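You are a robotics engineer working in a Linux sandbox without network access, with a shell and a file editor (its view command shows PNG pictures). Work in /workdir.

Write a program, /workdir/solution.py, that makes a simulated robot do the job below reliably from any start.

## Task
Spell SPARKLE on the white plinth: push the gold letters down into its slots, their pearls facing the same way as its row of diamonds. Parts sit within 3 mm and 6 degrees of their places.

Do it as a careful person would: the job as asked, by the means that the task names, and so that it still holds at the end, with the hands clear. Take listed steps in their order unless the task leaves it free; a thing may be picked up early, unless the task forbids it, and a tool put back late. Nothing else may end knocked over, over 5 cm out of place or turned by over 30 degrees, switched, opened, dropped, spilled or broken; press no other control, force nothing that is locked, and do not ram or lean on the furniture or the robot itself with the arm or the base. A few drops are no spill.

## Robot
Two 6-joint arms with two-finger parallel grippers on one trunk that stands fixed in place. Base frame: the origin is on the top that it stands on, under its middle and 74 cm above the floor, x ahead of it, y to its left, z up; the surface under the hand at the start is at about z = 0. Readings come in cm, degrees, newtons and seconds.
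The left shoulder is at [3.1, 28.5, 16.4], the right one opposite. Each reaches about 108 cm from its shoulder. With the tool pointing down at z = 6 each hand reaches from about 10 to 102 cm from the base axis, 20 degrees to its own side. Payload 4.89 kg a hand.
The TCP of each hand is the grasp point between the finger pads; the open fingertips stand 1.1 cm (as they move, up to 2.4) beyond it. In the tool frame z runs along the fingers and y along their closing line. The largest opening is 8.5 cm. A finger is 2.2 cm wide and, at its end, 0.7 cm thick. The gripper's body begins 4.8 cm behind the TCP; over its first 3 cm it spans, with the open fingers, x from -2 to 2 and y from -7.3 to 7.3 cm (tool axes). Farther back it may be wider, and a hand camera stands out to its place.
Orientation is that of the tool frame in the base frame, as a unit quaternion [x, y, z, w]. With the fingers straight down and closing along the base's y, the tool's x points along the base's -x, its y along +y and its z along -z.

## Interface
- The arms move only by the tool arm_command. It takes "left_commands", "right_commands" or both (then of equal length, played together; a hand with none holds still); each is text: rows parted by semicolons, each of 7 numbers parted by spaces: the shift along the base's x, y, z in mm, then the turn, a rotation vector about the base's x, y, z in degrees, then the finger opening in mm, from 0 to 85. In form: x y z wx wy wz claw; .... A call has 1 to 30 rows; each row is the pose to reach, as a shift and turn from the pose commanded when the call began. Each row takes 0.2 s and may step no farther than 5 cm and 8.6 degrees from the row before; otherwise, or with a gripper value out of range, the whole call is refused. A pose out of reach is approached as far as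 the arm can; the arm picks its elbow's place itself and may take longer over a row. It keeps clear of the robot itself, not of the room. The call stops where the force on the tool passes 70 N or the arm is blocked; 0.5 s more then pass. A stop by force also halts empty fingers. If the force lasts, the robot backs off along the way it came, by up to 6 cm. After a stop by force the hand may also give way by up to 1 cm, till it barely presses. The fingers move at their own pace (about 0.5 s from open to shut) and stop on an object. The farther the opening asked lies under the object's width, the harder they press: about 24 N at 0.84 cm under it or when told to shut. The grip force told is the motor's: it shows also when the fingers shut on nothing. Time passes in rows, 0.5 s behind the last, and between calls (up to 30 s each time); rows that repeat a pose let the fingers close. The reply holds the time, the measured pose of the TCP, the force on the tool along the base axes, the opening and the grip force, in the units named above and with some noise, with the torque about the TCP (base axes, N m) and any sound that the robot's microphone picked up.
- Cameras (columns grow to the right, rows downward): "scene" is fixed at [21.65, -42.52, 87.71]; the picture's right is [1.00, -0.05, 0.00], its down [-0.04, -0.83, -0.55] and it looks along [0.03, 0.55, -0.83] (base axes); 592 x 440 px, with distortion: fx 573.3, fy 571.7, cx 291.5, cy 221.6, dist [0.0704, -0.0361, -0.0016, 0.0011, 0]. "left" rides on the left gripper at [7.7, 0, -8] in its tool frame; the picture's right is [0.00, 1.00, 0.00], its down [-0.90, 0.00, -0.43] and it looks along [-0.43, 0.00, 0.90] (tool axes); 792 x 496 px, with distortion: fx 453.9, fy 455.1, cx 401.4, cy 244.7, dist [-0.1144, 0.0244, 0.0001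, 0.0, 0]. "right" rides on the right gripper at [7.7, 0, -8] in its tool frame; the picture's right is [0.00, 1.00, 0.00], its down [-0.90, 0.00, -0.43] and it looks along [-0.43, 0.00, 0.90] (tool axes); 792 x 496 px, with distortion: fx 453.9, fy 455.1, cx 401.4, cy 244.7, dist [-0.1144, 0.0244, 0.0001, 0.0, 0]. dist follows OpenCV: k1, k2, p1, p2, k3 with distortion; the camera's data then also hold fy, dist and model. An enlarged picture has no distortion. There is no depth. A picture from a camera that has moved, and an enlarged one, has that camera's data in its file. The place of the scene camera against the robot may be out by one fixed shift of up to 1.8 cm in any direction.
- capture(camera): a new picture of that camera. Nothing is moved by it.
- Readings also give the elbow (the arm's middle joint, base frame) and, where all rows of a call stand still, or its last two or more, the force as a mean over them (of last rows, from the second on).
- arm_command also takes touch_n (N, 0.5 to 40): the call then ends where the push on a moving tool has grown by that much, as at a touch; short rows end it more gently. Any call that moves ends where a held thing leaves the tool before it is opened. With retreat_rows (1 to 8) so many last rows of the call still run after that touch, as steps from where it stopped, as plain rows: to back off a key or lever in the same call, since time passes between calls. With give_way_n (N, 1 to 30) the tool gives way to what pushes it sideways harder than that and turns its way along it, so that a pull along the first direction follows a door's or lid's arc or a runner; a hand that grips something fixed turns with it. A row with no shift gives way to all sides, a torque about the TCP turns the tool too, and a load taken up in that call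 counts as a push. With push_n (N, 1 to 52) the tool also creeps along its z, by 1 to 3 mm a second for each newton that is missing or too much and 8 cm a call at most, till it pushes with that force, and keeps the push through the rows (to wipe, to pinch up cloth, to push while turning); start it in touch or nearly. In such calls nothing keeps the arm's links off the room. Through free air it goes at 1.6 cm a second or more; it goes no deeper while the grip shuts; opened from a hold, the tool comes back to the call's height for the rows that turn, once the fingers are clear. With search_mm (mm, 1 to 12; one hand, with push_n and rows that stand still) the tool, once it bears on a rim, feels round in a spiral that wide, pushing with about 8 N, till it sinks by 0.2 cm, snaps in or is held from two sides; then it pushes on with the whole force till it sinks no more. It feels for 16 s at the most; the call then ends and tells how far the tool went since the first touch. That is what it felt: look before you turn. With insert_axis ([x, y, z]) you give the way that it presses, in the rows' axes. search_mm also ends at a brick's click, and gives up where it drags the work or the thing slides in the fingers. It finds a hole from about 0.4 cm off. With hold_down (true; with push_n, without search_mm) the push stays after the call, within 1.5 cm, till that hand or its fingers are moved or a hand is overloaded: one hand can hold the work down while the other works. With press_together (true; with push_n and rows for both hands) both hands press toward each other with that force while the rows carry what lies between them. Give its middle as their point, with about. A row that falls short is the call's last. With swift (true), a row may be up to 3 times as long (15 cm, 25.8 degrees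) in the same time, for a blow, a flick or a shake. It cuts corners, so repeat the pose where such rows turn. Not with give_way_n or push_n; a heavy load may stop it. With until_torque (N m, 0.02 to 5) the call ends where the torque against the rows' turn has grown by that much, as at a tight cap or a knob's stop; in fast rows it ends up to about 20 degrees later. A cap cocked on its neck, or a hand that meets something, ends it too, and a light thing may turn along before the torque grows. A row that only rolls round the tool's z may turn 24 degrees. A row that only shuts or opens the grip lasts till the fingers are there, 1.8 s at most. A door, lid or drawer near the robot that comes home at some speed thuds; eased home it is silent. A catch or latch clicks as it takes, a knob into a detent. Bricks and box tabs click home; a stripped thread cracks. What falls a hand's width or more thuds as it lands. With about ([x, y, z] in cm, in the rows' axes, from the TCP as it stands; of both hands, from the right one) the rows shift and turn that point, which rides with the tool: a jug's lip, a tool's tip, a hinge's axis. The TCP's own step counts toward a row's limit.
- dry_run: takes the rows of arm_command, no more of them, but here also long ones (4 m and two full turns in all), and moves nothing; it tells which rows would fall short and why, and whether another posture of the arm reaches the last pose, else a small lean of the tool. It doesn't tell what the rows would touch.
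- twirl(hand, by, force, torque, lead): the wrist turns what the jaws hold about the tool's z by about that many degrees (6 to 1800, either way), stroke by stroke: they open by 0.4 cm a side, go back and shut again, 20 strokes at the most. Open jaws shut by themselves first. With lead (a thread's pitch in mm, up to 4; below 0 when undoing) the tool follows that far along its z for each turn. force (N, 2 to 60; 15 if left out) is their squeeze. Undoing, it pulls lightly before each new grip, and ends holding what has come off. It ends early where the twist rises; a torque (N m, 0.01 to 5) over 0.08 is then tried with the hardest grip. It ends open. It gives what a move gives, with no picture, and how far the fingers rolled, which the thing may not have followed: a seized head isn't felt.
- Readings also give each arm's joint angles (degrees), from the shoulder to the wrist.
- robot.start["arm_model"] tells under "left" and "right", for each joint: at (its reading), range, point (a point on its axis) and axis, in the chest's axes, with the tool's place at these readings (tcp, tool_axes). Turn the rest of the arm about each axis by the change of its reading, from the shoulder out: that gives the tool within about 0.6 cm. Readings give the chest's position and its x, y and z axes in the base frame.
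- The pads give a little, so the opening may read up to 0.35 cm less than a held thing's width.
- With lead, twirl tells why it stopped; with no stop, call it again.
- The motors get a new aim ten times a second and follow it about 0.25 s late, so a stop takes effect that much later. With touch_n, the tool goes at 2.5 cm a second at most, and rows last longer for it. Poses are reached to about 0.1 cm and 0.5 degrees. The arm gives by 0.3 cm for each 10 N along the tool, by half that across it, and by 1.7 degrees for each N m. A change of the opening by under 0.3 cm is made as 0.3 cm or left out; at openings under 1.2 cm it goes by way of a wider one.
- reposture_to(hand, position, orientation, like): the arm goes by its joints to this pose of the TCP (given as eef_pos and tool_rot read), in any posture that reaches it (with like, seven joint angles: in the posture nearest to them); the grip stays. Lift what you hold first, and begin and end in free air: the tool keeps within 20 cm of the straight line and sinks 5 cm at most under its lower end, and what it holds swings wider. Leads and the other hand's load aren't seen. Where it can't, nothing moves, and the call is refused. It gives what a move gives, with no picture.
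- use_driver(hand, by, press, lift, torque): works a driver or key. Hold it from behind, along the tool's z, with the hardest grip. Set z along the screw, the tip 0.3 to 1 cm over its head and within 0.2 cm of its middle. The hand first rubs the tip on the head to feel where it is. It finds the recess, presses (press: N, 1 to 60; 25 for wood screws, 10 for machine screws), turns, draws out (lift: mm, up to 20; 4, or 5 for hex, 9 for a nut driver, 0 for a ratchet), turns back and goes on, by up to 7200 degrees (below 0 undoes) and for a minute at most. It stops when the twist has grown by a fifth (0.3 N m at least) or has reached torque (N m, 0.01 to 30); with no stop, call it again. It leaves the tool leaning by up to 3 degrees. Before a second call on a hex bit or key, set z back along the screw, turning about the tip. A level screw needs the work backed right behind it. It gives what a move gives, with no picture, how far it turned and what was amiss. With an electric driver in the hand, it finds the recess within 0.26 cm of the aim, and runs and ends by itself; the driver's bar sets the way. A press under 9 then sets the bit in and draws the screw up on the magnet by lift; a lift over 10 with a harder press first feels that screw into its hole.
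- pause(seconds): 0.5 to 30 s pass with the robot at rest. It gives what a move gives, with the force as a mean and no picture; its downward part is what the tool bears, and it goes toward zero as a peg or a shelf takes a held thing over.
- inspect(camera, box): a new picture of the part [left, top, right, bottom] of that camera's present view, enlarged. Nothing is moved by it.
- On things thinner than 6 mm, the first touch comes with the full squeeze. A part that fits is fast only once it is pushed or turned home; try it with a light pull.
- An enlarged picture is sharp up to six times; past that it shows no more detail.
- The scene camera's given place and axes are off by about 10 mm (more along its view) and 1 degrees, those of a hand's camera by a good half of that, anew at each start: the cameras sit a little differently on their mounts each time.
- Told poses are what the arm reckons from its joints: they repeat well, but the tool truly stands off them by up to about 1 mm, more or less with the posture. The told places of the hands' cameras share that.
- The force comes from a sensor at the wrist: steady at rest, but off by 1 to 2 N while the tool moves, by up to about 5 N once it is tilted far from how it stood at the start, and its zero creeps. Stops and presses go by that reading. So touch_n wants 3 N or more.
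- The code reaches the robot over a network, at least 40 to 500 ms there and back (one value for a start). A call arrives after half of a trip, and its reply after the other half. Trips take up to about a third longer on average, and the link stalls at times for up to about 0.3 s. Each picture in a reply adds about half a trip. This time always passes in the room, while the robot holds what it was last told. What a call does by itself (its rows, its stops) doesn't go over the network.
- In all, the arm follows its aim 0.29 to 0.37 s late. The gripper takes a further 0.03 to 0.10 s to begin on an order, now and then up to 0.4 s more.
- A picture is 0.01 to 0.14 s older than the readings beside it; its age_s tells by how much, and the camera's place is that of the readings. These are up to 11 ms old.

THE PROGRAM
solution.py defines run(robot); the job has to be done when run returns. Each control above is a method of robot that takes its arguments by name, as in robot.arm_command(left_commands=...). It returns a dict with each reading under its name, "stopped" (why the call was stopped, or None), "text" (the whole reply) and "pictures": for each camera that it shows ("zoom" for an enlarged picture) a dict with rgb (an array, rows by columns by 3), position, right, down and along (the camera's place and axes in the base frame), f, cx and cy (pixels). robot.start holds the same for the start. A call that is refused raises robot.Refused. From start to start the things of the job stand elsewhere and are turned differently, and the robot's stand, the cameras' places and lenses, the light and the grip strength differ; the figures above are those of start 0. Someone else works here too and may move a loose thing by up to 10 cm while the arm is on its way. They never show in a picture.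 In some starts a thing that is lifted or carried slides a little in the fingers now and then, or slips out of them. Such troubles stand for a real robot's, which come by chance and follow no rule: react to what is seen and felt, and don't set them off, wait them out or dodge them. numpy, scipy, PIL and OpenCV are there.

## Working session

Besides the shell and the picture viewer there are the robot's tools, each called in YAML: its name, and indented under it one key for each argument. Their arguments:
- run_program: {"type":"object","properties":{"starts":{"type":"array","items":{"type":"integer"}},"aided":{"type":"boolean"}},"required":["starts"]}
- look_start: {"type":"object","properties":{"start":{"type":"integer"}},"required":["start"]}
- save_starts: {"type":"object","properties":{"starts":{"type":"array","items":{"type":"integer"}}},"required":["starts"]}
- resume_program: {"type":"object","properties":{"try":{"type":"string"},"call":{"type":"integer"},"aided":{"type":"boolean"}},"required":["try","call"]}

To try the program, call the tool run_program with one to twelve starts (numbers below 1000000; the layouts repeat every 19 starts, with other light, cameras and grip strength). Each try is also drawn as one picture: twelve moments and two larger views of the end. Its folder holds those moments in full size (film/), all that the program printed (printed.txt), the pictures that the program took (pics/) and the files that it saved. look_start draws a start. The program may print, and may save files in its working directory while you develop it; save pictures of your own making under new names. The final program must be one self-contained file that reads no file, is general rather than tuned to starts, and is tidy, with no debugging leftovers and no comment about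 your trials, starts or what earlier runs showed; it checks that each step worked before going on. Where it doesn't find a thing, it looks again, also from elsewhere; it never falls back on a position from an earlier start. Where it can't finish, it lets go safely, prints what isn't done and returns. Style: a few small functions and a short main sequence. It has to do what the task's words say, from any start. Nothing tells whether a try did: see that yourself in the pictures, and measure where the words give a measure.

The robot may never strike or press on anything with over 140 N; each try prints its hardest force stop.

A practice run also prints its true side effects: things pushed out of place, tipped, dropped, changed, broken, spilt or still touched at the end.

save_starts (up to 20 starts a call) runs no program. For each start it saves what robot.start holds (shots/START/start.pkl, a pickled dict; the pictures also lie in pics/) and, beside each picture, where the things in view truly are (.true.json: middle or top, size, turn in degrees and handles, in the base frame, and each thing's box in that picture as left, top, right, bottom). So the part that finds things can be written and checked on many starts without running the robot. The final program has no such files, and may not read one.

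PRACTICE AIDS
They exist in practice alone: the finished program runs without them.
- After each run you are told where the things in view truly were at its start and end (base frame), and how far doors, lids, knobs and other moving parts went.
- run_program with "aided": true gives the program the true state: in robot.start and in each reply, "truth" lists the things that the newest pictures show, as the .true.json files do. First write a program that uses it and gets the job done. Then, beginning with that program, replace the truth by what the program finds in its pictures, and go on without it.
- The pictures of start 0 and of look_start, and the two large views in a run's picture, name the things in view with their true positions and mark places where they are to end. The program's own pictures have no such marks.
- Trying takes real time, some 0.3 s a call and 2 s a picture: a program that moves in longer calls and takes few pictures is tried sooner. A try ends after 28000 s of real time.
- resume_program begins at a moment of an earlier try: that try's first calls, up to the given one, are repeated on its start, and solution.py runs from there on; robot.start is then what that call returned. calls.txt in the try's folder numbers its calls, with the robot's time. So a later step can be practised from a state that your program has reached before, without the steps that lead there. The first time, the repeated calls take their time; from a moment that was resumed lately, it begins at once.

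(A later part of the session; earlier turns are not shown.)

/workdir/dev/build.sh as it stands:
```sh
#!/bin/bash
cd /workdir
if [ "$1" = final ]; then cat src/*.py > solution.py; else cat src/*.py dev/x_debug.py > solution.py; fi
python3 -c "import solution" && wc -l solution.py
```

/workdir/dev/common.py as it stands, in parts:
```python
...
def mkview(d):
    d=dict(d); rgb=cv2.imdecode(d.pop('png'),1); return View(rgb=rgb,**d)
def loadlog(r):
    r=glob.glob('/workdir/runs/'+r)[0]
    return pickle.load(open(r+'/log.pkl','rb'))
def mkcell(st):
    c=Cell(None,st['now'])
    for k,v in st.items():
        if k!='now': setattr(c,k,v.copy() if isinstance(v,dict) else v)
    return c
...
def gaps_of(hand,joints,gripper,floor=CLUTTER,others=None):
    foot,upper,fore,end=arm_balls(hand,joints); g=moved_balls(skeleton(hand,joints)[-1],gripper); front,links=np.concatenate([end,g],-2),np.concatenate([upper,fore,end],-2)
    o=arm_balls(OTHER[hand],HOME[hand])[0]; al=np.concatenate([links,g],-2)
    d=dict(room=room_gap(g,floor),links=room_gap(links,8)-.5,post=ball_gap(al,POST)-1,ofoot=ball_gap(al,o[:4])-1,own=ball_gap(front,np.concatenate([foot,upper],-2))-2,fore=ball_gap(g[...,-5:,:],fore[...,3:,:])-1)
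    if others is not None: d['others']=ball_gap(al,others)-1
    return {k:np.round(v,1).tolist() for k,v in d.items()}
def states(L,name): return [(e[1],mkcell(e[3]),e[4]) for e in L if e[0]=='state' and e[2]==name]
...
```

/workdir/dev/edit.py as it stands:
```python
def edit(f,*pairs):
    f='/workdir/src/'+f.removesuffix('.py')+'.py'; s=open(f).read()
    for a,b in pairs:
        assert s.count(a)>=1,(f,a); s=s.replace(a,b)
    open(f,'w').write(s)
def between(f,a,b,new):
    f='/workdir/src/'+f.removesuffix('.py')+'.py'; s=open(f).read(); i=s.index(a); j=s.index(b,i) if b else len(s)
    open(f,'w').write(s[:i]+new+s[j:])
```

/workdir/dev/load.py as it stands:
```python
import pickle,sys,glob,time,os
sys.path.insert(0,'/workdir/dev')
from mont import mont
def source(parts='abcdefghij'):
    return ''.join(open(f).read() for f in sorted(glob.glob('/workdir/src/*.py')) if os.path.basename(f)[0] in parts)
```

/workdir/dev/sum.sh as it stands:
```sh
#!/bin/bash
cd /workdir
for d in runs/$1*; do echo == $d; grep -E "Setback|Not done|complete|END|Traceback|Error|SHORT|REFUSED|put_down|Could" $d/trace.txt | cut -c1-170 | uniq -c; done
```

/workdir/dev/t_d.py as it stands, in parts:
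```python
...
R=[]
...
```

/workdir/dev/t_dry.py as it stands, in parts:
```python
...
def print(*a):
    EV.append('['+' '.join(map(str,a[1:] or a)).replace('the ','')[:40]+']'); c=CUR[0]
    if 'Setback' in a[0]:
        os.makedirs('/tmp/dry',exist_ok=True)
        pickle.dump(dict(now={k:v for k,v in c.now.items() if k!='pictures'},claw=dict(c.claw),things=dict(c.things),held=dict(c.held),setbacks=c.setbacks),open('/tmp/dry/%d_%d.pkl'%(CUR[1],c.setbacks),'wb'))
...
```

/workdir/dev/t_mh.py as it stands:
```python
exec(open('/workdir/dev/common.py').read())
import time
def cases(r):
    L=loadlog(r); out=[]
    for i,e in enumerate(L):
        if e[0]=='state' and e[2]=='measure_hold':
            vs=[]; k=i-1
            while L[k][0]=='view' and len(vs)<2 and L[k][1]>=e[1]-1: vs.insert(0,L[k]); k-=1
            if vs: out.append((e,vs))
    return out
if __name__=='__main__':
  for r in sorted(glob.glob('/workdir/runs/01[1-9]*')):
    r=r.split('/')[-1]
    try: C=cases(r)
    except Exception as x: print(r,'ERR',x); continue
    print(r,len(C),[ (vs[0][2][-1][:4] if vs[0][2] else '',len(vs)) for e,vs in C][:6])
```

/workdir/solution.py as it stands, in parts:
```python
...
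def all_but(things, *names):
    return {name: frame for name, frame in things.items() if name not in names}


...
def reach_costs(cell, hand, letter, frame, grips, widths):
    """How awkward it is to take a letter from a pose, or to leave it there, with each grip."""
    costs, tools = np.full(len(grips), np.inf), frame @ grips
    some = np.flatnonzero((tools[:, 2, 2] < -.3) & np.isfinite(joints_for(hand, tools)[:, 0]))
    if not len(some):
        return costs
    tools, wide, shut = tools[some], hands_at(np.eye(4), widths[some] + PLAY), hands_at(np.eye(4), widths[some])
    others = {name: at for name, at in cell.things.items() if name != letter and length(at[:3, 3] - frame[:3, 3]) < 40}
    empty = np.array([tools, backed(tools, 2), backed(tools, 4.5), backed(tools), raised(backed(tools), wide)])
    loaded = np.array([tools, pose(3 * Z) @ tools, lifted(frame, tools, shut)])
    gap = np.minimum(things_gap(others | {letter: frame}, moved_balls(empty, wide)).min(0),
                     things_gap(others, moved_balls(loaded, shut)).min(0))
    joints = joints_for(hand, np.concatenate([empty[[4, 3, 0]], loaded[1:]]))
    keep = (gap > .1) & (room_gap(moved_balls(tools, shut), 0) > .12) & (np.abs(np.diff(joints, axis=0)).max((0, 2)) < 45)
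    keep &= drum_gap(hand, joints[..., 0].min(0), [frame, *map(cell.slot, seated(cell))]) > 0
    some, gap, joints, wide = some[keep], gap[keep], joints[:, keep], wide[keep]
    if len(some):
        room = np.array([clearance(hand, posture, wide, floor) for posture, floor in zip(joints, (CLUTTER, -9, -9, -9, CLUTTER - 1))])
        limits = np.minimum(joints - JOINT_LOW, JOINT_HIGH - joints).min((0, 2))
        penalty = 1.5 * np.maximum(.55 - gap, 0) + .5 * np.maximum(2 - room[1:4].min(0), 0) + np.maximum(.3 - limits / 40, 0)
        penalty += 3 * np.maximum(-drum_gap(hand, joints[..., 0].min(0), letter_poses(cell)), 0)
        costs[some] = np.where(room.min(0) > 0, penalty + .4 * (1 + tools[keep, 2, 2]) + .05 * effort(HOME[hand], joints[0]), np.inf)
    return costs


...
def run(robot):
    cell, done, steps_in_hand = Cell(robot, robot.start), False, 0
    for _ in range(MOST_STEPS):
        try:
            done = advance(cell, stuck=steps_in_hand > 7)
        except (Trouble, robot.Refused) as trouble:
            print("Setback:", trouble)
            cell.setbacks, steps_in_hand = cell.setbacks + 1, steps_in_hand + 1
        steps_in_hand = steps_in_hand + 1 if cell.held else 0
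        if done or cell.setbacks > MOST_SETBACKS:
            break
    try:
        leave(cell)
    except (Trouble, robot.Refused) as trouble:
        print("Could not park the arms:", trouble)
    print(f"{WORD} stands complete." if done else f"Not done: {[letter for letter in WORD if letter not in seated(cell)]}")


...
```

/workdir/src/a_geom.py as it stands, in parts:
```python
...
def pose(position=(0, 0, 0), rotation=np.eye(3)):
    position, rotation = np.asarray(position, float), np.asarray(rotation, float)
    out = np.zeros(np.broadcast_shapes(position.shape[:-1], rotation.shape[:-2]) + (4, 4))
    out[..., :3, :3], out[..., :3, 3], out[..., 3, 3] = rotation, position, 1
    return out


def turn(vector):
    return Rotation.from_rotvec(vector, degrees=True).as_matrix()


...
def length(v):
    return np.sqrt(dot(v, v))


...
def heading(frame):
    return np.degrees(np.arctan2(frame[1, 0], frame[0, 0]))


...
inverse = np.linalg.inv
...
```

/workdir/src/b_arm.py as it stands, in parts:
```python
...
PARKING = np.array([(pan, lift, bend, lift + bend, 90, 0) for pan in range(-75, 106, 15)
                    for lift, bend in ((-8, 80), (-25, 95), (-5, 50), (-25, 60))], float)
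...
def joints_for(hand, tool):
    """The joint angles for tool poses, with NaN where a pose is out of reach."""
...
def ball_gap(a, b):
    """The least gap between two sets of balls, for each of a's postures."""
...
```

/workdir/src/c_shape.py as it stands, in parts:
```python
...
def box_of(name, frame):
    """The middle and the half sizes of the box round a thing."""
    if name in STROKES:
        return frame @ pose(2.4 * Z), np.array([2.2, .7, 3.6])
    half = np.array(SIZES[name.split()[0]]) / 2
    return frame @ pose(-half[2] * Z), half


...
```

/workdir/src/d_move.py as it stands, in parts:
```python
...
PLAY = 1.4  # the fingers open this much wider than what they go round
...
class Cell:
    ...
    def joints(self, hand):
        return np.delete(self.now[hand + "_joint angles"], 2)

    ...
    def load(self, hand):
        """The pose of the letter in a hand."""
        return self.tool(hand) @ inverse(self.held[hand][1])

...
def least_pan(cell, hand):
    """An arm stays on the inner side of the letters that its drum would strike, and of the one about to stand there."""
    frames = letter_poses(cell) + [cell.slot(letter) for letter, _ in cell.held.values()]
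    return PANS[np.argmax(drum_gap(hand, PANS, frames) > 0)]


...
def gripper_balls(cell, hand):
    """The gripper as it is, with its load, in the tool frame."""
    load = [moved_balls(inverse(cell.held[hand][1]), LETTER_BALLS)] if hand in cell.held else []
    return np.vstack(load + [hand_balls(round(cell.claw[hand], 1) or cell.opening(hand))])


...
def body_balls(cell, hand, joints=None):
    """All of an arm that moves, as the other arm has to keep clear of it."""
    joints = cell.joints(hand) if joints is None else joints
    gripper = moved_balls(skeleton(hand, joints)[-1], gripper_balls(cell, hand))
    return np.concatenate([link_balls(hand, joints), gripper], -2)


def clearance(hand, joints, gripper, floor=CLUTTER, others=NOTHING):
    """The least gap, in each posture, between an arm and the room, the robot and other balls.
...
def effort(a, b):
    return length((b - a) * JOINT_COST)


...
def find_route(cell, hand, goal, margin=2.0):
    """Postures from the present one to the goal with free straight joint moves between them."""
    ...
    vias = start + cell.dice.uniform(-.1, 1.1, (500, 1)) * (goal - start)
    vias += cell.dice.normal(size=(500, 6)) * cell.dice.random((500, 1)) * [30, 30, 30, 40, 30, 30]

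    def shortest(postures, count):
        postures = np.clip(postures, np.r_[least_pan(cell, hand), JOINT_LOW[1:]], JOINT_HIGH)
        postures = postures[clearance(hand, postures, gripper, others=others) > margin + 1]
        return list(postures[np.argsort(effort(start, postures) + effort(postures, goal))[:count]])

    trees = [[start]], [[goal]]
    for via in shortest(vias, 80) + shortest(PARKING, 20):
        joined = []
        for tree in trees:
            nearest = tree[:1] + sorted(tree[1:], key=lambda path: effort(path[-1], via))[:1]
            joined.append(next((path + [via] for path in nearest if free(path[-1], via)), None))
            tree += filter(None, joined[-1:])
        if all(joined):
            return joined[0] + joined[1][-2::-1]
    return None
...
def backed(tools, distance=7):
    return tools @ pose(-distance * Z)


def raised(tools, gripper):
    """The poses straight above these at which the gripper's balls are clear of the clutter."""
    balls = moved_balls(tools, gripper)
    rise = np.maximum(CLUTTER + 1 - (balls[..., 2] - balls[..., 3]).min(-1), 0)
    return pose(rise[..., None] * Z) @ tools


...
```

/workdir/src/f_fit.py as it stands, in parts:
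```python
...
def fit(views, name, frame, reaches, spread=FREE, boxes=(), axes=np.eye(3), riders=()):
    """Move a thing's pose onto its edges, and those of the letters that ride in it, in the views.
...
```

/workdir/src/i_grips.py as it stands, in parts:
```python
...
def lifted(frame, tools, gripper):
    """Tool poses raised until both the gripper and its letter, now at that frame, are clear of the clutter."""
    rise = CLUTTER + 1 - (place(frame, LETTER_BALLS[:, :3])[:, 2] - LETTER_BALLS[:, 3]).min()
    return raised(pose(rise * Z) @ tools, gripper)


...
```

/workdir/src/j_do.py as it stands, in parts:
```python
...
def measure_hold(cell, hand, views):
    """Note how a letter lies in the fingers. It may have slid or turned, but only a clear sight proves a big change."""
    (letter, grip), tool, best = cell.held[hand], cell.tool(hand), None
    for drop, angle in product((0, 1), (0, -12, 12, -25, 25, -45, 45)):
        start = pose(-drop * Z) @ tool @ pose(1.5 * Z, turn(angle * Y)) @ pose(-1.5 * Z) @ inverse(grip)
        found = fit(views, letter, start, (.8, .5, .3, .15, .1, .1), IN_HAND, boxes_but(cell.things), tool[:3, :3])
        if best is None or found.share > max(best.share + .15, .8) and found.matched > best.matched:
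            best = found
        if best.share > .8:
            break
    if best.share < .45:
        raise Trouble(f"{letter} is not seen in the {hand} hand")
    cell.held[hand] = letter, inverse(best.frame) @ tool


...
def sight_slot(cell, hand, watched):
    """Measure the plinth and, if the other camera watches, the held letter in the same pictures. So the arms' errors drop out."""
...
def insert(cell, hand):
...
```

```bash
cd /workdir; dev/sum.sh 021; for d in runs/021*; do echo $d $(grep -c "sight_slot" $d/trace.txt) $(grep -c "> insert" $d/trace.txt) $(grep -c "> survey" $d/trace.txt) $(grep -c "sight_slot.*False" $d/trace.txt); done
```

```text
== runs/021_start111
      1 Setback: L slipped out of the left hand
      1 SPARKLE stands complete.
      1  335  682.5  END cpu 56
== runs/021_start112
      1   14   30.2   SHORT P([25.24, 42.24, 37.01] r[-41.4, -164.1, -15.3]) t: 30.2
      1 SPARKLE stands complete.
      1  282  709.1  END cpu 52
== runs/021_start113
      4 Setback: the left arm has no free way
      1 SPARKLE stands complete.
      1  293  651.7  END cpu 65
== runs/021_start114
      1 SPARKLE stands complete.
      1  291  658.4  END cpu 59
== runs/021_start115
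      1 Setback: the left hand met something
      2 Setback: L is not seen in the left hand
      1  251  563.3  > put_down left
      1 Setback: A has shifted in the left hand
      1 SPARKLE stands complete.
      1  415  917.8  END cpu 66
== runs/021_start116
      1 SPARKLE stands complete.
      1  325  717.5  END cpu 51
== runs/021_start117
      1 SPARKLE stands complete.
      1  295  633.4  END cpu 50
== runs/021_start118
      1 Setback: the left hand did not get a proper grip on L
      1 SPARKLE stands complete.
      1  367  782.5  END cpu 69
runs/021_start111 21 7 2 0
runs/021_start112 21 7 1 0
runs/021_start113 21 7 1 0
runs/021_start114 21 7 1 0
runs/021_start115 26 10 3 0
runs/021_start116 21 7 1 0
runs/021_start117 21 7 1 0
runs/021_start118 23 7 2 0
```

```bash
cd /workdir; grep -B3 -A2 "no free way" runs/021_start113/trace.txt | cut -c1-200; echo; grep -B22 -A8 "met something" runs/021_start115/trace.txt | cut -c1-220; grep -B22 "not seen" runs/021_start115/trace.txt | cut -c1-200 | head -60; echo; grep -B8 -A3 "proper grip" runs/021_start118/trace.txt | cut -c1-220; grep -E " L at" runs/021_start118/trace.txt | head -3
```

```text
  79  193.0  > fetch
  79  193.0     plan P (0.65 left P([-0.0, -0.1, 5.01] r[0.0, 180.0, 0.0]) 1.20) cpu 2.2
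  79  193.0   > pick P left P([-0.0, -0.1, 5.01] r[0.0, 180.0, 0.0]) 1.20
Setback: the left arm has no free way
  80  210.0  > fetch
  80  210.0     plan P (0.68 left P([-0.0, -0.1, 5.01] r[180.0, 0.0, 0.0]) 1.20) cpu 1.3
  80  210.0   > pick P left P([-0.0, -0.1, 5.01] r[180.0, 0.0, 0.0]) 1.20
Setback: the left arm has no free way
  81  215.3  > fetch
  81  215.3     plan P (0.68 left P([0.7, -0.1, 5.01] r[0.0, 180.0, 0.0]) 1.20) cpu 1.3
  81  215.3   > pick P left P([0.7, -0.1, 5.01] r[0.0, 180.0, 0.0]) 1.20
Setback: the left arm has no free way
  82  220.3  > fetch
  82  220.3     plan P (0.66 left P([-0.0, -0.1, 5.01] r[180.0, 0.0, 0.0]) 1.20) cpu 1.3
  82  220.3   > pick P left P([-0.0, -0.1, 5.01] r[180.0, 0.0, 0.0]) 1.20
Setback: the left arm has no free way
  83  225.6  > fetch
  83  225.6     plan P (0.65 left P([-0.0, -0.1, 5.01] r[0.0, 180.0, 0.0]) 1.20) cpu 1.2

 207  473.8  > insert left
 210  483.7   > sight_slot left True
 212  483.7       fit plinth share 0.96 moved 0.41 0.0
 212  483.7      fit plinth share 0.84 moved 0.20 0.1
 212  483.7      fit plinth share 0.84 moved 0.49 0.1
 212  483.7    > measure_hold left [2]
 212  483.7       fit L share 0.47 moved 0.26 3.1
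 212  483.7       fit L share 0.53 moved 0.22 4.1
 212  483.7       fit L share 0.40 moved 0.42 10.2
 212  483.7       fit L share 0.52 moved 0.78 9.6
 212  483.7       fit L share 0.48 moved 1.02 7.2
 212  483.7       fit L share 0.32 moved 0.77 2.9
 212  483.7       fit L share 0.41 moved 0.73 12.8
 212  483.7       fit L share 0.42 moved 0.39 2.4
 212  483.7       fit L share 0.45 moved 0.34 1.9
 212  483.7       fit L share 0.43 moved 0.17 4.3
 212  483.7       fit L share 0.48 moved 0.67 9.0
 212  483.7       fit L share 0.44 moved 0.78 9.3
 212  483.7       fit L share 0.37 moved 0.58 3.0
 212  483.7       fit L share 0.48 moved 0.22 9.3
 212  483.7      held L at [36.35, 19.78, 13.82] yaw 30.6 tilt 3 | true [36.5, 19.7, 11.5] 31.0 1 grip P([-1.49, -0.16, 4.36] r[0.7, -178.7, 4.2]) open 1.2
 214  489.1    STOP stopped in row 13 (left hand): the force on the tool changed by as much as was asked; the commanded pose now lies on the row's line, as far along as the tool got [[-0.1, -0.1, 1.1], [1.3, -0.4, -0.3]]
Setback: the left hand met something
 215  490.8  > survey
 238  539.6   > relocate_plinth P([27.8, 14.0, 2.8] r[0.0, 0.0, 33.0])
 240  543.3       fit plinth share 0.87 moved 0.49 0.3
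 240  543.3       fit plinth share 0.87 moved 0.23 1.3
 240  543.3       fit plinth share 0.48 moved 0.29 1.3
 240  543.3       fit plinth share 0.55 moved 0.05 1.5
 240  543.3       fit plinth share 0.41 moved 0.53 1.5
 240  543.3       fit plinth share 0.40 moved 0.18 2.1
 240  543.3     stand 1 at [27.05, -13.11, 1.0] yaw 90.3 tilt 0 | true [27.0, 46.5, 1.0] -90.0 0
 240  543.3     stand 2 at [26.95, 45.97, 1.0] yaw -0.1 tilt 0
 240  543.3  > insert left
 244  558.0   > sight_slot left True
 246  558.0       fit plinth share 0.97 moved 0.28 0.5
 246  558.0      fit plinth share 0.81 moved 0.37 0.2
 246  558.0      fit plinth share 0.80 moved 0.31 0.2
 246  558.0    > measure_hold left [2]
 246  558.0       fit L share 0.43 moved 0.38 2.7
 246  558.0       fit L share 0.39 moved 0.59 6.9
 246  558.0       fit L share 0.50 moved 0.50 2.0
 246  558.0       fit L share 0.38 moved 0.69 3.3
 246  558.0       fit L share 0.45 moved 0.66 2.1
 246  558.0       fit L share 0.29 moved 0.21 7.8
 246  558.0       fit L share 0.33 moved 0.24 4.7
 246  558.0       fit L share 0.53 moved 0.64 3.6
 246  558.0       fit L share 0.42 moved 0.61 3.2
 246  558.0       fit L share 0.53 moved 0.38 17.4
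 246  558.0       fit L share 0.42 moved 0.25 3.4
 246  558.0       fit L share 0.48 moved 0.52 7.6
 246  558.0       fit L share 0.41 moved 0.49 2.7
 246  558.0       fit L share 0.44 moved 0.58 3.3
Setback: L is not seen in the left hand
 246  558.0  > insert left
 249  563.3   > sight_slot left True
 251  563.3       fit plinth share 0.97 moved 0.36 0.4
 251  563.3      fit plinth share 0.82 moved 0.19 0.0
 251  563.3      fit plinth share 0.80 moved 0.26 0.3
 251  563.3    > measure_hold left [2]
 251  563.3       fit L share 0.42 moved 0.55 2.7
 251  563.3       fit L share 0.35 moved 0.32 7.5
 251  563.3       fit L share 0.52 moved 0.73 9.0
 251  563.3       fit L share 0.38 moved 0.74 3.4
 251  563.3       fit L share 0.48 moved 0.48 1.5
 251  563.3       fit L share 0.29 moved 0.33 6.9
 251  563.3       fit L share 0.30 moved 0.01 3.0
 251  563.3       fit L share 0.41 moved 0.53 4.7
 251  563.3       fit L share 0.51 moved 1.00 4.5
 251  563.3       fit L share 0.46 moved 0.51 4.5
 251  563.3       fit L share 0.44 moved 0.51 3.7
 251  563.3       fit L share 0.47 moved 0.39 8.2
 251  563.3       fit L share 0.29 moved 0.19 4.9
 251  563.3       fit L share 0.41 moved 0.60 2.5
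Setback: L is not seen in the left hand

 240  512.2      fit plinth share 0.84 moved 0.23 0.3
 240  512.2    > measure_hold left [2]
 240  512.2       fit K share 0.83 moved 0.02 0.3
 240  512.2      held K at [26.61, 15.45, 5.27] yaw -158.3 tilt 0 | true [26.6, 15.7, 5.2] -158.0 1 grip P([-0.84, -0.32, 4.22] r[-179.4, -1.0, -4.2]) open 1.2
 242  516.5  > fetch
 242  516.5     plan L (2.08 left P([0.79, 1.91, 0.1] r[0.8, -126.9, 126.9]) 2.60) cpu 0.7
 242  516.5   > pick L left P([0.79, 1.91, 0.1] r[0.8, -126.9, 126.9]) 2.60
 246  528.6      fit L share 0.93 moved 0.31 0.4
Setback: the left hand did not get a proper grip on L
 252  539.7  > survey
 274  577.8   > relocate_plinth P([31.4, 17.6, 2.8] r[0.0, 0.0, 21.0])
 276  580.8       fit plinth share 0.92 moved 0.18 0.3
  93  245.6     L at [20.19, -15.36, 0.78] yaw -150.6 tilt 90 | true [20.2, -15.3, 0.7] -151.0 90
 282  594.7     L at [18.97, -10.33, 0.71] yaw -151.1 tilt 90 | true [19.0, -10.4, 0.7] -151.0 90
 294  626.2      held L at [19.25, -10.68, 10.85] yaw -150.4 tilt 89 | true [19.1, -10.5, 10.9] -150.0 90 grip P([0.97, 2.07, 0.39] r[91.3, -1.4, -0.7]) open 2.6
```

```bash
cd /workdir/dev; sed -n '/83  225.6  > fetch/,+6p' ../runs/021_start113/trace.txt | cut -c1-200; cat > t_x.py <<'E'
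exec(open('/workdir/dev/common.py').read())
np.set_printoptions(precision=1,suppress=True,linewidth=200)
L=loadlog('021_start113')
for call,c,a in states(L,'pick')[:5]:
    l,h,g,w=a; c.claw[h]=w+PLAY; tool=c.things[l]@g; gb=gripper_balls(c,h); goal=raised(backed(tool),gb); J=joints_for(h,np.array([goal,tool,lifted(c.things[l],tool,gb)]))
    print(call,c.joints('left'),c.joints('right'),J[0],gaps_of(h,J[0],gb,others=body_balls(c,'right')),clearance(h,J[0],gb,others=body_balls(c,'right')), find_route(c,h,J[0]) is not None)
needed=np.vstack(body_balls(c,h,J)); room=clearance('right',PARKING,gripper_balls(c,'right'),others=body_balls(c,'left'))
print(np.c_[PARKING,room,ball_gap(body_balls(c,'right',PARKING),needed)][room>0])
E
python3 t_x.py
```

```text
  83  225.6  > fetch
  83  225.6     plan P (0.65 left P([-0.0, -0.1, 5.01] r[0.0, 180.0, 0.0]) 1.20) cpu 1.2
  83  225.6   > pick P left P([-0.0, -0.1, 5.01] r[0.0, 180.0, 0.0]) 1.20
  87  237.4      fit P share 0.94 moved 0.13 0.2
  90  244.2      closed 1.2 want 1.20
  92  247.7  > insert left
  96  260.2   > sight_slot left True
79 [-71.3 -19.4 132.6  79.5  71.5 -65.9] [ 53.7  -3.5 124.7 124.4 115.3  28.1] [ 57.6  22.3  94.1 116.2  89.8 -32.9] {'room': 2.7, 'links': 7.0, 'post': 9.8, 'ofoot': 20.1, 'own': 25.7, 'fore': 8.8, 'others': -8.9} -10.443305631613544 False
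80 [-71.3 -19.4 132.6  79.5  71.5 -65.9] [15.  -8.  80.  72.  90.1 -0.3] [ 57.6  22.3  94.1 116.2  89.8 147.1] {'room': 2.7, 'links': 7.0, 'post': 9.8, 'ofoot': 18.0, 'own': 25.7, 'fore': 8.8, 'others': 8.5} 2.7308486729972374 False
81 [-71.3 -19.4 132.6  79.5  71.5 -65.9] [15.1 -8.  80.  72.  90.1  0.2] [ 57.9  23.1  92.9 115.8  89.8 -32.5] {'room': 2.7, 'links': 7.0, 'post': 9.4, 'ofoot': 19.6, 'own': 25.8, 'fore': 8.8, 'others': 8.6} 2.73040312939471 False
82 [-71.3 -19.4 132.6  79.5  71.5 -65.9] [14.9 -7.9 79.8 71.9 89.6  0. ] [ 57.6  22.3  94.1 116.2  89.8 147.1] {'room': 2.7, 'links': 7.0, 'post': 9.8, 'ofoot': 18.0, 'own': 25.7, 'fore': 8.8, 'others': 8.6} 2.7308486729972374 False
83 [-71.3 -19.4 132.6  79.5  71.5 -65.9] [15.  -7.9 80.  72.  90.1  0.2] [ 57.6  22.3  94.1 116.2  89.8 -32.9] {'room': 2.7, 'links': 7.0, 'post': 9.8, 'ofoot': 20.1, 'own': 25.7, 'fore': 8.8, 'others': 8.5} 2.7308486729972374 False
[[-45.  -25.   60.   35.   90.    0.    2.8   4.1]
 [-30.  -25.   60.   35.   90.    0.    3.2   5.2]
 [-15.  -25.   95.   70.   90.    0.    1.6   6.5]
 [-15.   -5.   50.   45.   90.    0.    0.3   6.5]
 [-15.  -25.   60.   35.   90.    0.    4.5   6.5]
 [  0.   -8.   80.   72.   90.    0.    5.4   9.2]
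 [  0.  -25.   95.   70.   90.    0.    5.9   3. ]
 [  0.   -5.   50.   45.   90.    0.    5.5   9.2]
 [  0.  -25.   60.   35.   90.    0.    5.9   9.2]
 [ 15.   -8.   80.   72.   90.    0.    6.2   7.1]
 [ 15.  -25.   95.   70.   90.    0.    3.1  -5. ]
 [ 15.   -5.   50.   45.   90.    0.    6.   12.8]
 [ 15.  -25.   60.   35.   90.    0.    3.1  12.8]
 [ 30.   -8.   80.   72.   90.    0.    4.6  -0.2]
 [ 30.   -5.   50.   45.   90.    0.    5.7  12.8]
 [ 45.   -8.   80.   72.   90.    0.    3.   -0.7]
 [ 45.   -5.   50.   45.   90.    0.    3.3  13.6]
 [ 60.   -8.   80.   72.   90.    0.    0.9   1.1]
 [ 60.   -5.   50.   45.   90.    0.    0.2  14.1]]
```

```bash
cd /workdir/dev; cat >> t_x.py <<'E'
line=np.linspace(c.joints('left'),J[0],12); print(clearance(h,line,gb,others=body_balls(c,'right')))
for k,v in gaps_of(h,line,gb,others=body_balls(c,'right')).items(): print(k,v)
import time; t=time.time(); print([find_route(c,h,J[0]) is not None for _ in range(10)],time.time()-t, least_pan(c,h))
E
python3 t_x.py | tail -8
```

```text
room [4.4, 4.7, 4.9, 5.0, 5.0, 4.9, 4.8, 4.5, 4.2, 3.8, 3.3, 2.7]
links [7.1, 7.2, 7.3, 7.3, 7.4, 7.4, 7.4, 7.4, 7.3, 7.2, 7.1, 7.0]
post [16.9, 17.1, 17.2, 17.6, 18.0, 18.1, 17.8, 16.9, 15.6, 13.7, 11.7, 9.8]
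ofoot [62.6, 62.0, 61.0, 59.8, 58.5, 57.7, 57.3, 57.4, 51.8, 42.2, 31.7, 20.1]
own [7.6, 11.0, 14.6, 18.4, 21.0, 22.0, 22.9, 23.7, 24.3, 25.0, 25.3, 25.7]
fore [10.6, 10.5, 10.3, 10.2, 10.0, 9.8, 9.7, 9.5, 9.3, 9.2, 9.0, 8.8]
others [35.6, 37.8, 39.3, 40.4, 41.3, 41.6, 35.2, 27.7, 18.1, 8.2, 1.5, 8.5]
[False, False, False, False, False, False, False, False, False, False] 9.311987161636353 -120
```

```bash
cd /workdir/dev; python3 - <<'E'
import sys,re; sys.path.insert(0,'/workdir/dev')
from edit import *
edit('d_move',
('''    def shortest(postures, count):''','''    def by_detour(postures):'''),
('''effort(postures, goal))[:count]])''','''effort(postures, goal))])'''),
('''    trees = [[start]], [[goal]]
    for via in shortest(vias, 80) + shortest(PARKING, 20):''','''    trees, vias = ([[start]], [[goal]]), by_detour(vias)
    for via in vias[:25] + vias[25::4] + by_detour(PARKING)[:20]:'''))
between('j_do','    for drop, angle in product','        found = fit(views, letter, start','''    for angle, aside, out in product((0, -20, 20), (0, -1.5, 1.5), (0, 1.2, 2.4, -1.2)):
        start = tool @ pose((aside, 0, 1.5 + out), turn(angle * Y)) @ pose(-1.5 * Z) @ inverse(grip)
''')
edit('j_do',('best.share < .45','best.share < .55'))
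E
python3 t_x.py | tail -1; cat > t_y.py <<'E'
exec(open('/workdir/dev/t_mh.py').read().split("if __name__")[0])
import time
def err(letter,frame,tr):
    t=tr.get(letter)
    if not t: return (np.nan,)*3
    c=box_of(letter,frame)[0][:3,3]; tilt=np.degrees(np.arccos(np.clip(frame[2,2],-1,1)))
    return np.round([length(c-np.array(t['centre'])),tilt-t['tilt'],(heading(frame)-t['yaw']+180)%360-180],2)
O=pickle.load(open('/tmp/mh0.pkl','rb'))+pickle.load(open('/tmp/mh1.pkl','rb'))
want={(r,c) for r,c,k,nv,l,f,e0,R in O if R[0,0]<=.8 and e0[0]<.4 and abs(e0[1])<4}|{('021_start115',212),('021_start115',246),('021_start115',251)}
for r in sorted({r for r,c in want}):
    for e,vs in cases(r):
        if (r,e[1]) not in want: continue
        cell=mkcell(e[3]); hand=e[4][0]; views=[mkview(v[3]) for v in vs]; tr=vs[-1][5]; kind=vs[0][2][-1]; t=time.time()
        try:
            if kind=='sight_slot' and len(views)==2:
                cell=mkcell(vs[0][4]); it=iter(views); take_view=lambda *a:next(it); sight_slot(cell,hand,True)
            else: measure_hold(cell,hand,views)
            out=err(cell.held[hand][0],cell.load(hand),tr)
        except Trouble as x: out=x
        print(r,e[1],kind,len(views),cell.held[hand][0],out,'%.1f'%(time.time()-t),flush=True)
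E
timeout 500 python3 t_y.py
```

```text
[True, True, False, True, True, True, True, True, True, False] 6.0707738399505615 -120
011_start1 137 pick 1 R [ 0.12  0.36 -0.08] 0.8
011_start1 221 sight_slot 2 L [0.12 0.26 0.96] 1.0
015_start10 243 sight_slot 2 R [ 0.13  0.27 -0.83] 1.2
015_start10 302 sight_slot 2 L [ 0.1  -0.57 -1.  ] 1.0
015_start11 275 sight_slot 2 L [ 0.16 -1.68 -1.08] 0.9
015_start11 320 pick 1 A [ 0.19 -1.29  0.  ] 0.1
015_start13 194 sight_slot 2 L [ 0.1   0.28 -0.37] 0.9
015_start13 218 sight_slot 2 E [0.06 0.47 0.56] 1.1
015_start5 137 pick 1 A [ 0.23 -2.06 -0.27] 0.6
015_start5 314 sight_slot 2 L [ 0.42 -0.34 -1.16] 1.0
015_start5 318 sight_slot 2 L [ 0.15  1.99 -1.89] 1.0
015_start5 354 sight_slot 2 E [0.13 0.52 0.48] 1.1
016_start19 131 sight_slot 2 P [0.05 0.19 0.54] 1.2
016_start19 180 sight_slot 2 L [ 0.13  0.66 -0.42] 0.9
016_start19 238 sight_slot 1 E [0.18 0.01 0.02] 0.6
016_start19 241 sight_slot 1 E [0.14 0.88 1.01] 0.6
016_start19 291 sight_slot 1 E [ 0.12 -0.84  0.8 ] 0.6
016_start19 294 sight_slot 1 E [0.08 0.41 0.43] 0.6
016_start19 369 sight_slot 1 E [ 0.19  0.35 -0.6 ] 0.6
016_start19 372 sight_slot 1 E [0.04 0.11 0.38] 0.6
016_start19 485 sight_slot 2 A [ 0.07  0.11 -1.02] 1.2
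016_start34 140 sight_slot 1 K [0.19 1.13 0.25] 0.6
016_start34 145 sight_slot 1 K [0.2  0.92 0.24] 0.5
016_start35 578 sight_slot 2 L [0.54 3.99 1.62] 1.0
016_start37 199 pick 1 K [ 0.18  1.18 -0.27] 0.7
019_start47 211 hand_over 2 K [ 0.3   1.12 -2.25] 1.1
019_start53 191 hand_over 2 E [ 0.17 -0.81  0.79] 1.2
019_start53 247 sight_slot 2 K [ 0.21  0.91 -0.1 ] 1.0
019_start53 251 sight_slot 2 K [0.09 1.86 0.55] 0.9
019_start53 265 sight_slot 2 K [0.1  3.99 0.56] 1.0
019_start53 286 sight_slot 2 K [ 0.08 -0.67  0.51] 1.0
019_start53 290 sight_slot 2 K [ 0.56  4.25 -0.24] 0.4
019_start53 478 pick 1 A [ 0.08 -0.87 -0.23] 0.7
021_start115 212 sight_slot 2 L [ 0.04  0.99 -0.05] 0.2
021_start115 246 sight_slot 2 L L is not seen in the left hand 0.9
021_start115 251 sight_slot 2 L L is not seen in the left hand 1.0
```

```bash
cd /workdir/dev; python3 - <<'E'
import sys,re; sys.path.insert(0,'/workdir/dev')
from edit import *
edit('i_grips',
('''    others = {name: at for name, at in cell.things.items() if name != letter and length(at[:3, 3] - frame[:3, 3]) < 40}
''','''    others = all_but(cell.things, letter)
'''))
edit('j_do',('''        except (Trouble, robot.Refused) as trouble:
            print("Setback:", trouble)''','''        except (Trouble, robot.Refused, ValueError) as trouble:
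            print("Setback:", trouble)'''))
E
(timeout 550 python3 t_dry.py 0 2 4 6 8 10 12 14 16 18 > /tmp/d0 & timeout 550 python3 t_dry.py 1 3 5 7 9 11 13 15 17 >/tmp/d1; wait); cat /tmp/d0 /tmp/d1 | cut -c1-260; cd ..; dev/build.sh final; python3 -m pyflakes solution.py; awk 'length>140' solution.py | wc -l
```

```text
0 survey | S:r ins-r | P:l ins-l | A:l ins-l | K:l ins-l | L:l ins-l | R:r pass ins-l | E:l pass ins-r check2 [SPARKLE stands complete.] cpu 15
2 survey | P:r pass ins-l | A:l pass ins-r | R:r pass ins-l | L:r pass ins-l | E:l ins-l | K:l pass ins-r | S:r pass ins-l check2 [SPARKLE stands complete.] cpu 12
4 survey | S:r pass ins-l | P:l ins-l | A:l ins-l | R:r pass ins-l | K:l ins-l | L:l pass ins-r | E:l pass ins-r check2 [SPARKLE stands complete.] cpu 10
6 survey | S:r ins-r | P:r pass ins-l | A:l ins-l | R:r pass ins-l | K:l ins-l | L:l ins-l | E:l ins-l check2 [SPARKLE stands complete.] cpu 11
8 survey | S:r pass ins-l | P:r pass ins-l | A:l ins-l | R:r pass ins-l | K:l pass ins-r | L:l ins-l | E:l ins-l check2 [SPARKLE stands complete.] cpu 12
10 survey | S:r pass ins-l | P:r pass ins-l | A:l ins-l | R:r pass ins-l | K:l pass ins-r | L:l ins-l | E:l pass ins-r check2 [SPARKLE stands complete.] cpu 12
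12 survey | P:r pass ins-l | A:l pass ins-r | R:r pass ins-l | K:l ins-l | L:r ins-r | E:l pass ins-r | S:l pass ins-r check2 [SPARKLE stands complete.] cpu 14
14 survey | S:l ins-l | R:r pass ins-l | K:l pass ins-r nowatch | L:r pass ins-l | E:l pass ins-r | P:l pass ins-r SHOVE [no letter lay within fingers' reach] survey respawn A[17. 31.] | A:r pass ins-l check2 [SPARKLE stands complete.] cpu 42
16 survey | S:r pass ins-l | A:l pass ins-r | R:r ins-r | K:l ins-l | L:l ins-l | P:l pass ins-r | E:l ins-l check2 [SPARKLE stands complete.] cpu 14
18 survey | P:l ins-l | A:l ins-l | R:r ins-r | K:l pass ins-r | L:l pass ins-r | E:l ins-l | S:r pass ins-l check2 [SPARKLE stands complete.] cpu 13
1 survey | S:r ins-r | P:r ins-r | R:r pass ins-l | K:l pass ins-r | L:l ins-l | E:l pass ins-r | A:l pass ins-r check2 [SPARKLE stands complete.] cpu 17
3 survey | S:r pass ins-l | P:r pass ins-l | A:l pass ins-r | R:r pass ins-l | K:l ins-l | L:l ins-l | E:l ins-l check2 [SPARKLE stands complete.] cpu 11
5 survey | S:l ins-l | P:l ins-l | R:r ins-r | K:l pass ins-r | L:l pass ins-r | E:l pass ins-r | A:l pass pass ins-l check2 [SPARKLE stands complete.] cpu 16
7 survey | S:l ins-l | P:r pass ins-l | R:l pass ins-r | K:l pass ins-r | L:r ins-r | E:l ins-l SHOVE [no letter lay within fingers' reach] survey respawn A[11. 61.] | A:l pass pass ins-l check2 [SPARKLE stands complete.] cpu 20
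9 survey | A:l ins-l | R:r pass ins-l | L:l ins-l | E:l ins-l | K:l pass ins-r | S:r pass ins-l | P:r pass ins-l check2 [SPARKLE stands complete.] cpu 13
11 survey | S:l ins-l | P:r ins-r | A:l pass ins-r | R:r pass ins-l | K:l ins-l | L:r pass ins-l | E:l pass ins-r check2 [SPARKLE stands complete.] cpu 13
13 survey | P:r pass ins-l | A:l pass ins-r | K:l ins-l | L:r ins-r | E:l ins-l | R:r pass ins-l | S:r pass ins-l check2 [SPARKLE stands complete.] cpu 18
15 survey | R:l ins-l | K:l pass ins-r | L:l ins-l | E:l pass ins-r SHOVE [no letter lay within fingers' reach] survey respawn A[36. 38.] | A:l pass ins-r | S:r ins-r | P:l [left arm has no free way] | P:l pass ins-r check2 [SPARKLE stands complete.] cpu 24
17 survey | R:l ins-l | K:l ins-l | L:r pass ins-l | E:l ins-l | A:l pass pass ins-l | S:r ins-r | P:r ins-r check2 [SPARKLE stands complete.] cpu 14
1712 solution.py
0
python3.13: No module named pyflakes
```

```bash
cd /workdir; dev/build.sh
```

```text
1788 solution.py
```

run_program:
  starts: [195,196,197,198,199,200,201,202,203,204,205,206]
  aided: true

```text
start 195: the program ran to its end; ended at 852 s after 314 calls; force stops 0; side effects: none; picture: runs/022_start195/film.png
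truly, at the start (base frame, cm): white plinth middle [23.1, 22.5, 1.4], turned -171.0 degrees; gold s-shaped letter middle [31.5, -10.3, 4.4], turned -90.0 degrees; gold p-shaped letter middle [22.5, -11.9, 4.4], turned -90.0 degrees; gold a-shaped letter middle [35.7, 61.1, 0.7], turned 62.0 degrees; gold r-shaped letter middle [18.2, 1.4, 3.6], turned 28.0 degrees; gold k-shaped letter middle [30.6, 67.7, 0.7], turned 163.0 degrees; gold l-shaped letter middle [40.1, -3.8, 0.7], turned 44.0 degrees; gold e-shaped letter middle [19.1, 66.2, 2.1], turned -90.0 degrees; letter stand middle [27.0, -7.5, 1.0], turned -90.0 degrees
truly, at the end (base frame, cm): white plinth middle [23.1, 22.5, 1.4], turned -171.0 degrees; gold s-shaped letter middle [37.9, 24.9, 5.2], turned -171.0 degrees; gold p-shaped letter middle [33.0, 24.1, 5.2], turned -171.0 degrees; gold a-shaped letter middle [28.0, 23.3, 5.2], turned -171.0 degrees; gold r-shaped letter middle [23.1, 22.5, 5.2], turned -171.0 degrees; gold k-shaped letter middle [18.1, 21.7, 5.2], turned -171.0 degrees; gold l-shaped letter middle [13.2, 20.9, 5.2], turned -171.0 degrees; gold e-shaped letter middle [8.2, 20.1, 5.2], turned -171.0 degrees; gold t-shaped letter middle [22.5, 47.1, 4.4], turned -90.0 degrees; letter stand middle [27.0, 51.5, 1.0], turned -90.0 degrees
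SPARKLE stands complete.

start 196: the program ran to its end; ended at 680 s after 283 calls; force stops 0; side effects: none; picture: runs/022_start196/film.png
truly, at the start (base frame, cm): white plinth middle [34.4, 18.8, 1.4], turned 132.0 degrees; gold s-shaped letter middle [36.5, -15.3, 4.4], turned -90.0 degrees; gold p-shaped letter middle [18.3, -22.5, 0.6], turned 102.0 degrees; gold a-shaped letter middle [27.5, 49.3, 4.4], turned -90.0 degrees; gold r-shaped letter middle [39.0, -23.1, 1.7], turned -114.0 degrees; gold k-shaped letter middle [36.5, 50.9, 4.4], turned -90.0 degrees; gold l-shaped letter middle [27.5, -9.7, 4.4], turned -90.0 degrees; gold e-shaped letter middle [36.5, 43.7, 4.4], turned -90.0 degrees
truly, at the end (base frame, cm): white plinth middle [34.4, 18.8, 1.4], turned 132.0 degrees; gold s-shaped letter middle [44.4, 7.5, 5.2], turned 131.0 degrees; gold p-shaped letter middle [41.0, 11.3, 5.2], turned 131.0 degrees; gold a-shaped letter middle [37.8, 15.0, 5.2], turned 132.0 degrees; gold r-shaped letter middle [34.4, 18.7, 5.2], turned 131.0 degrees; gold k-shaped letter middle [31.1, 22.5, 5.2], turned 132.0 degrees; gold l-shaped letter middle [27.8, 26.2, 5.2], turned 132.0 degrees; gold e-shaped letter middle [24.5, 30.0, 5.2], turned 131.0 degrees
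SPARKLE stands complete.

start 197: the simulator could not run this start; take another

start 198: the program ran to its end; ended at 757 s after 299 calls; force stops 0; side effects: none; picture: runs/022_start198/film.png
truly, at the start (base frame, cm): white plinth middle [24.9, 15.2, 1.4], turned -137.0 degrees; gold p-shaped letter middle [29.3, -3.3, 0.6], turned 2.0 degrees; gold a-shaped letter middle [27.3, 43.7, 4.4], turned -83.0 degrees; gold r-shaped letter middle [37.0, -3.5, 0.6], turned -42.0 degrees; gold k-shaped letter middle [31.6, 54.1, 0.6], turned 16.0 degrees; gold l-shaped letter middle [27.5, -14.7, 4.4], turned -90.0 degrees; gold e-shaped letter middle [36.9, 39.3, 4.4], turned -83.0 degrees; letter stand middle [32.0, -17.5, 1.0], turned -90.0 degrees
truly, at the end (base frame, cm): white plinth middle [24.9, 15.2, 1.4], turned -137.0 degrees; gold s-shaped letter middle [35.8, 25.4, 5.2], turned -138.0 degrees; gold p-shaped letter middle [32.2, 22.0, 5.2], turned -137.0 degrees; gold a-shaped letter middle [28.5, 18.6, 5.2], turned -136.0 degrees; gold r-shaped letter middle [24.9, 15.2, 5.2], turned -137.0 degrees; gold k-shaped letter middle [21.2, 11.8, 5.2], turned -138.0 degrees; gold l-shaped letter middle [17.5, 8.4, 5.2], turned -138.0 degrees; gold e-shaped letter middle [13.9, 5.0, 5.2], turned -138.0 degrees
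SPARKLE stands complete.

start 199: the simulator could not run this start; take another

start 200: the program ran to its end; ended at 765 s after 308 calls; force stops 0; side effects: none; picture: runs/022_start200/film.png
truly, at the start (base frame, cm): white plinth middle [26.9, 16.9, 1.4], turned 78.0 degrees; gold s-shaped letter middle [35.4, -25.4, 0.7], turned -42.0 degrees; gold p-shaped letter middle [43.7, -17.9, 2.1], turned -173.0 degrees; gold a-shaped letter middle [35.2, 55.4, 3.6], turned 8.0 degrees; gold r-shaped letter middle [46.8, -12.6, 0.7], turned 92.0 degrees; gold k-shaped letter middle [39.2, 33.5, 0.6], turned 174.0 degrees; gold l-shaped letter middle [26.7, -9.6, 4.4], turned -90.0 degrees; gold e-shaped letter middle [46.5, 42.7, 0.7], turned 66.0 degrees; letter stand middle [31.2, -12.4, 1.0], turned -90.0 degrees; gold t-shaped letter middle [27.5, 42.1, 4.4], turned -90.0 degrees
truly, at the end (base frame, cm): white plinth middle [26.9, 16.9, 1.4], turned 78.0 degrees; gold s-shaped letter middle [23.8, 2.2, 5.2], turned 78.0 degrees; gold p-shaped letter middle [24.8, 7.1, 5.2], turned 78.0 degrees; gold a-shaped letter middle [25.9, 12.0, 5.2], turned 80.0 degrees; gold r-shaped letter middle [26.8, 16.9, 5.2], turned 78.0 degrees; gold k-shaped letter middle [27.9, 21.8, 5.2], turned 78.0 degrees; gold l-shaped letter middle [28.9, 26.7, 5.2], turned 78.0 degrees; gold e-shaped letter middle [29.9, 31.6, 5.2], turned 78.0 degrees
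SPARKLE stands complete.

start 201: the program ran to its end; ended at 1123 s after 440 calls; force stops 0; side effects: none; picture: runs/022_start201/film.png
truly, at the start (base frame, cm): white plinth middle [25.5, 22.8, 1.4], turned 40.0 degrees; gold s-shaped letter middle [36.5, -10.3, 4.4], turned -90.0 degrees; gold p-shaped letter middle [27.5, -11.9, 4.4], turned -90.0 degrees; gold a-shaped letter middle [17.4, 50.5, 0.6], turned 134.0 degrees; gold r-shaped letter middle [47.6, -4.8, 0.7], turned 104.0 degrees; gold k-shaped letter middle [36.5, 55.9, 4.4], turned -90.0 degrees; gold l-shaped letter middle [44.7, -16.0, 0.7], turned 53.0 degrees; gold e-shaped letter middle [49.5, 59.3, 0.6], turned -50.0 degrees; letter stand middle [32.0, 51.5, 1.0], turned -90.0 degrees; letter stand middle [32.0, -7.5, 1.0], turned -90.0 degrees; gold t-shaped letter middle [27.5, 47.1, 4.4], turned -90.0 degrees
truly, at the end (base frame, cm): white plinth middle [25.5, 22.8, 1.4], turned 40.0 degrees; gold s-shaped letter middle [13.9, 13.2, 5.2], turned 39.0 degrees; gold p-shaped letter middle [17.8, 16.4, 5.2], turned 39.0 degrees; gold a-shaped letter middle [21.6, 19.6, 5.2], turned 40.0 degrees; gold r-shaped letter middle [25.5, 22.8, 5.2], turned 40.0 degrees; gold k-shaped letter middle [29.3, 26.0, 5.2], turned 39.0 degrees; gold l-shaped letter middle [33.2, 29.2, 5.2], turned 41.0 degrees; gold e-shaped letter middle [37.0, 32.4, 5.2], turned 40.0 degrees
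SPARKLE stands complete.

start 202: the program did not end by itself; ended at 210 s after 80 calls; force stops 0; side effects: none; picture: runs/022_start202/film.png
truly, at the start (base frame, cm): white plinth middle [27.4, 16.3, 1.4], turned -35.0 degrees; gold s-shaped letter middle [46.6, -18.1, 0.7], turned 75.0 degrees; gold p-shaped letter middle [23.7, -12.7, 2.8], turned 73.0 degrees; gold a-shaped letter middle [31.2, 60.6, 0.7], turned -177.0 degrees; gold r-shaped letter middle [36.2, -27.7, 0.7], turned -8.0 degrees; gold k-shaped letter middle [36.5, 50.9, 4.4], turned -90.0 degrees; gold l-shaped letter middle [27.5, -9.7, 4.4], turned -89.0 degrees; gold e-shaped letter middle [15.2, 55.1, 0.6], turned 94.0 degrees; letter stand middle [32.0, -12.5, 1.0], turned -90.0 degrees; letter stand middle [32.0, 46.5, 1.0], turned -90.0 degrees; gold t-shaped letter middle [27.5, 42.1, 4.4], turned -90.0 degrees
truly, at the end (base frame, cm): white plinth middle [27.4, 16.3, 1.4], turned -35.0 degrees; gold s-shaped letter middle [46.6, -18.1, 0.7], turned 75.0 degrees; gold p-shaped letter middle [23.7, -12.7, 2.8], turned 73.0 degrees; gold a-shaped letter middle [31.2, 60.6, 0.7], turned -177.0 degrees; gold r-shaped letter middle [36.2, -27.7, 0.7], turned -8.0 degrees; gold k-shaped letter middle [36.5, 50.9, 4.4], turned -90.0 degrees; gold l-shaped letter middle [27.5, -9.7, 4.4], turned -89.0 degrees; gold e-shaped letter middle [15.2, 55.1, 0.6], turned 94.0 degrees; letter stand middle [32.0, -12.5, 1.0], turned -90.0 degrees; gold t-shaped letter middle [27.5, 42.1, 4.4], turned -90.0 degrees; letter stand middle [32.0, 46.5, 1.0], turned -90.0 degrees

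start 203: the program did not end by itself; ended at 168 s after 74 calls; force stops 0; side effects: none; picture: runs/022_start203/film.png
truly, at the start (base frame, cm): white plinth middle [29.2, 13.7, 1.4], turned 23.0 degrees; gold s-shaped letter middle [21.8, -1.0, 0.7], turned 171.0 degrees; gold p-shaped letter middle [31.6, -25.0, 0.7], turned -13.0 degrees; gold a-shaped letter middle [46.1, 43.8, 0.6], turned -91.0 degrees; gold r-shaped letter middle [26.8, -1.7, 1.6], turned 0.0 degrees; gold k-shaped letter middle [36.8, 51.4, 4.4], turned -95.0 degrees; gold l-shaped letter middle [27.5, -9.8, 4.4], turned -90.0 degrees; gold e-shaped letter middle [36.1, 44.2, 4.4], turned -95.0 degrees; letter stand middle [32.0, -12.5, 1.0], turned -90.0 degrees; letter stand middle [31.9, 47.4, 1.0], turned -95.0 degrees
truly, at the end (base frame, cm): white plinth middle [29.2, 13.7, 1.4], turned 23.0 degrees; gold s-shaped letter middle [21.8, -1.0, 0.7], turned 171.0 degrees; gold p-shaped letter middle [31.6, -25.0, 0.7], turned -13.0 degrees; gold a-shaped letter middle [46.1, 43.8, 0.6], turned -91.0 degrees; gold r-shaped letter middle [26.8, -1.7, 1.6], turned 0.0 degrees; gold k-shaped letter middle [36.8, 51.4, 4.4], turned -95.0 degrees; gold l-shaped letter middle [27.5, -9.8, 4.4], turned -90.0 degrees; gold e-shaped letter middle [36.1, 44.2, 4.4], turned -95.0 degrees; letter stand middle [32.0, -12.5, 1.0], turned -90.0 degrees; letter stand middle [31.9, 47.4, 1.0], turned -95.0 degrees; gold t-shaped letter middle [27.0, 43.4, 4.4], turned -95.0 degrees

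start 204: the simulator could not run this start; take another

start 205: the simulator could not run this start; take another

start 206: the program ran to its end; ended at 841 s after 330 calls; force stops 0; side effects: none; picture: runs/022_start206/film.png
truly, at the start (base frame, cm): white plinth middle [35.0, 6.5, 1.4], turned 161.0 degrees; gold s-shaped letter middle [44.6, -11.0, 0.7], turned 94.0 degrees; gold p-shaped letter middle [21.7, -13.3, 2.1], turned -71.0 degrees; gold a-shaped letter middle [46.8, 39.5, 0.7], turned 127.0 degrees; gold r-shaped letter middle [35.8, -11.5, 4.4], turned -90.0 degrees; gold k-shaped letter middle [36.5, 45.9, 4.4], turned -90.0 degrees; gold l-shaped letter middle [26.8, -13.0, 4.4], turned -90.0 degrees; gold e-shaped letter middle [36.5, 38.7, 4.4], turned -90.0 degrees
truly, at the end (base frame, cm): white plinth middle [35.0, 6.5, 1.4], turned 161.0 degrees; gold s-shaped letter middle [49.1, 1.7, 5.2], turned 161.0 degrees; gold p-shaped letter middle [44.5, 3.3, 5.2], turned 161.0 degrees; gold a-shaped letter middle [39.7, 4.9, 5.2], turned 159.0 degrees; gold r-shaped letter middle [35.0, 6.5, 5.2], turned 161.0 degrees; gold k-shaped letter middle [30.3, 8.1, 5.2], turned 161.0 degrees; gold l-shaped letter middle [25.5, 9.7, 5.2], turned 161.0 degrees; gold e-shaped letter middle [20.8, 11.4, 5.2], turned 161.0 degrees; gold t-shaped letter middle [27.5, 37.1, 4.4], turned -90.0 degrees; letter stand middle [31.4, -15.8, 1.0], turned -90.0 degrees
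SPARKLE stands complete.
```

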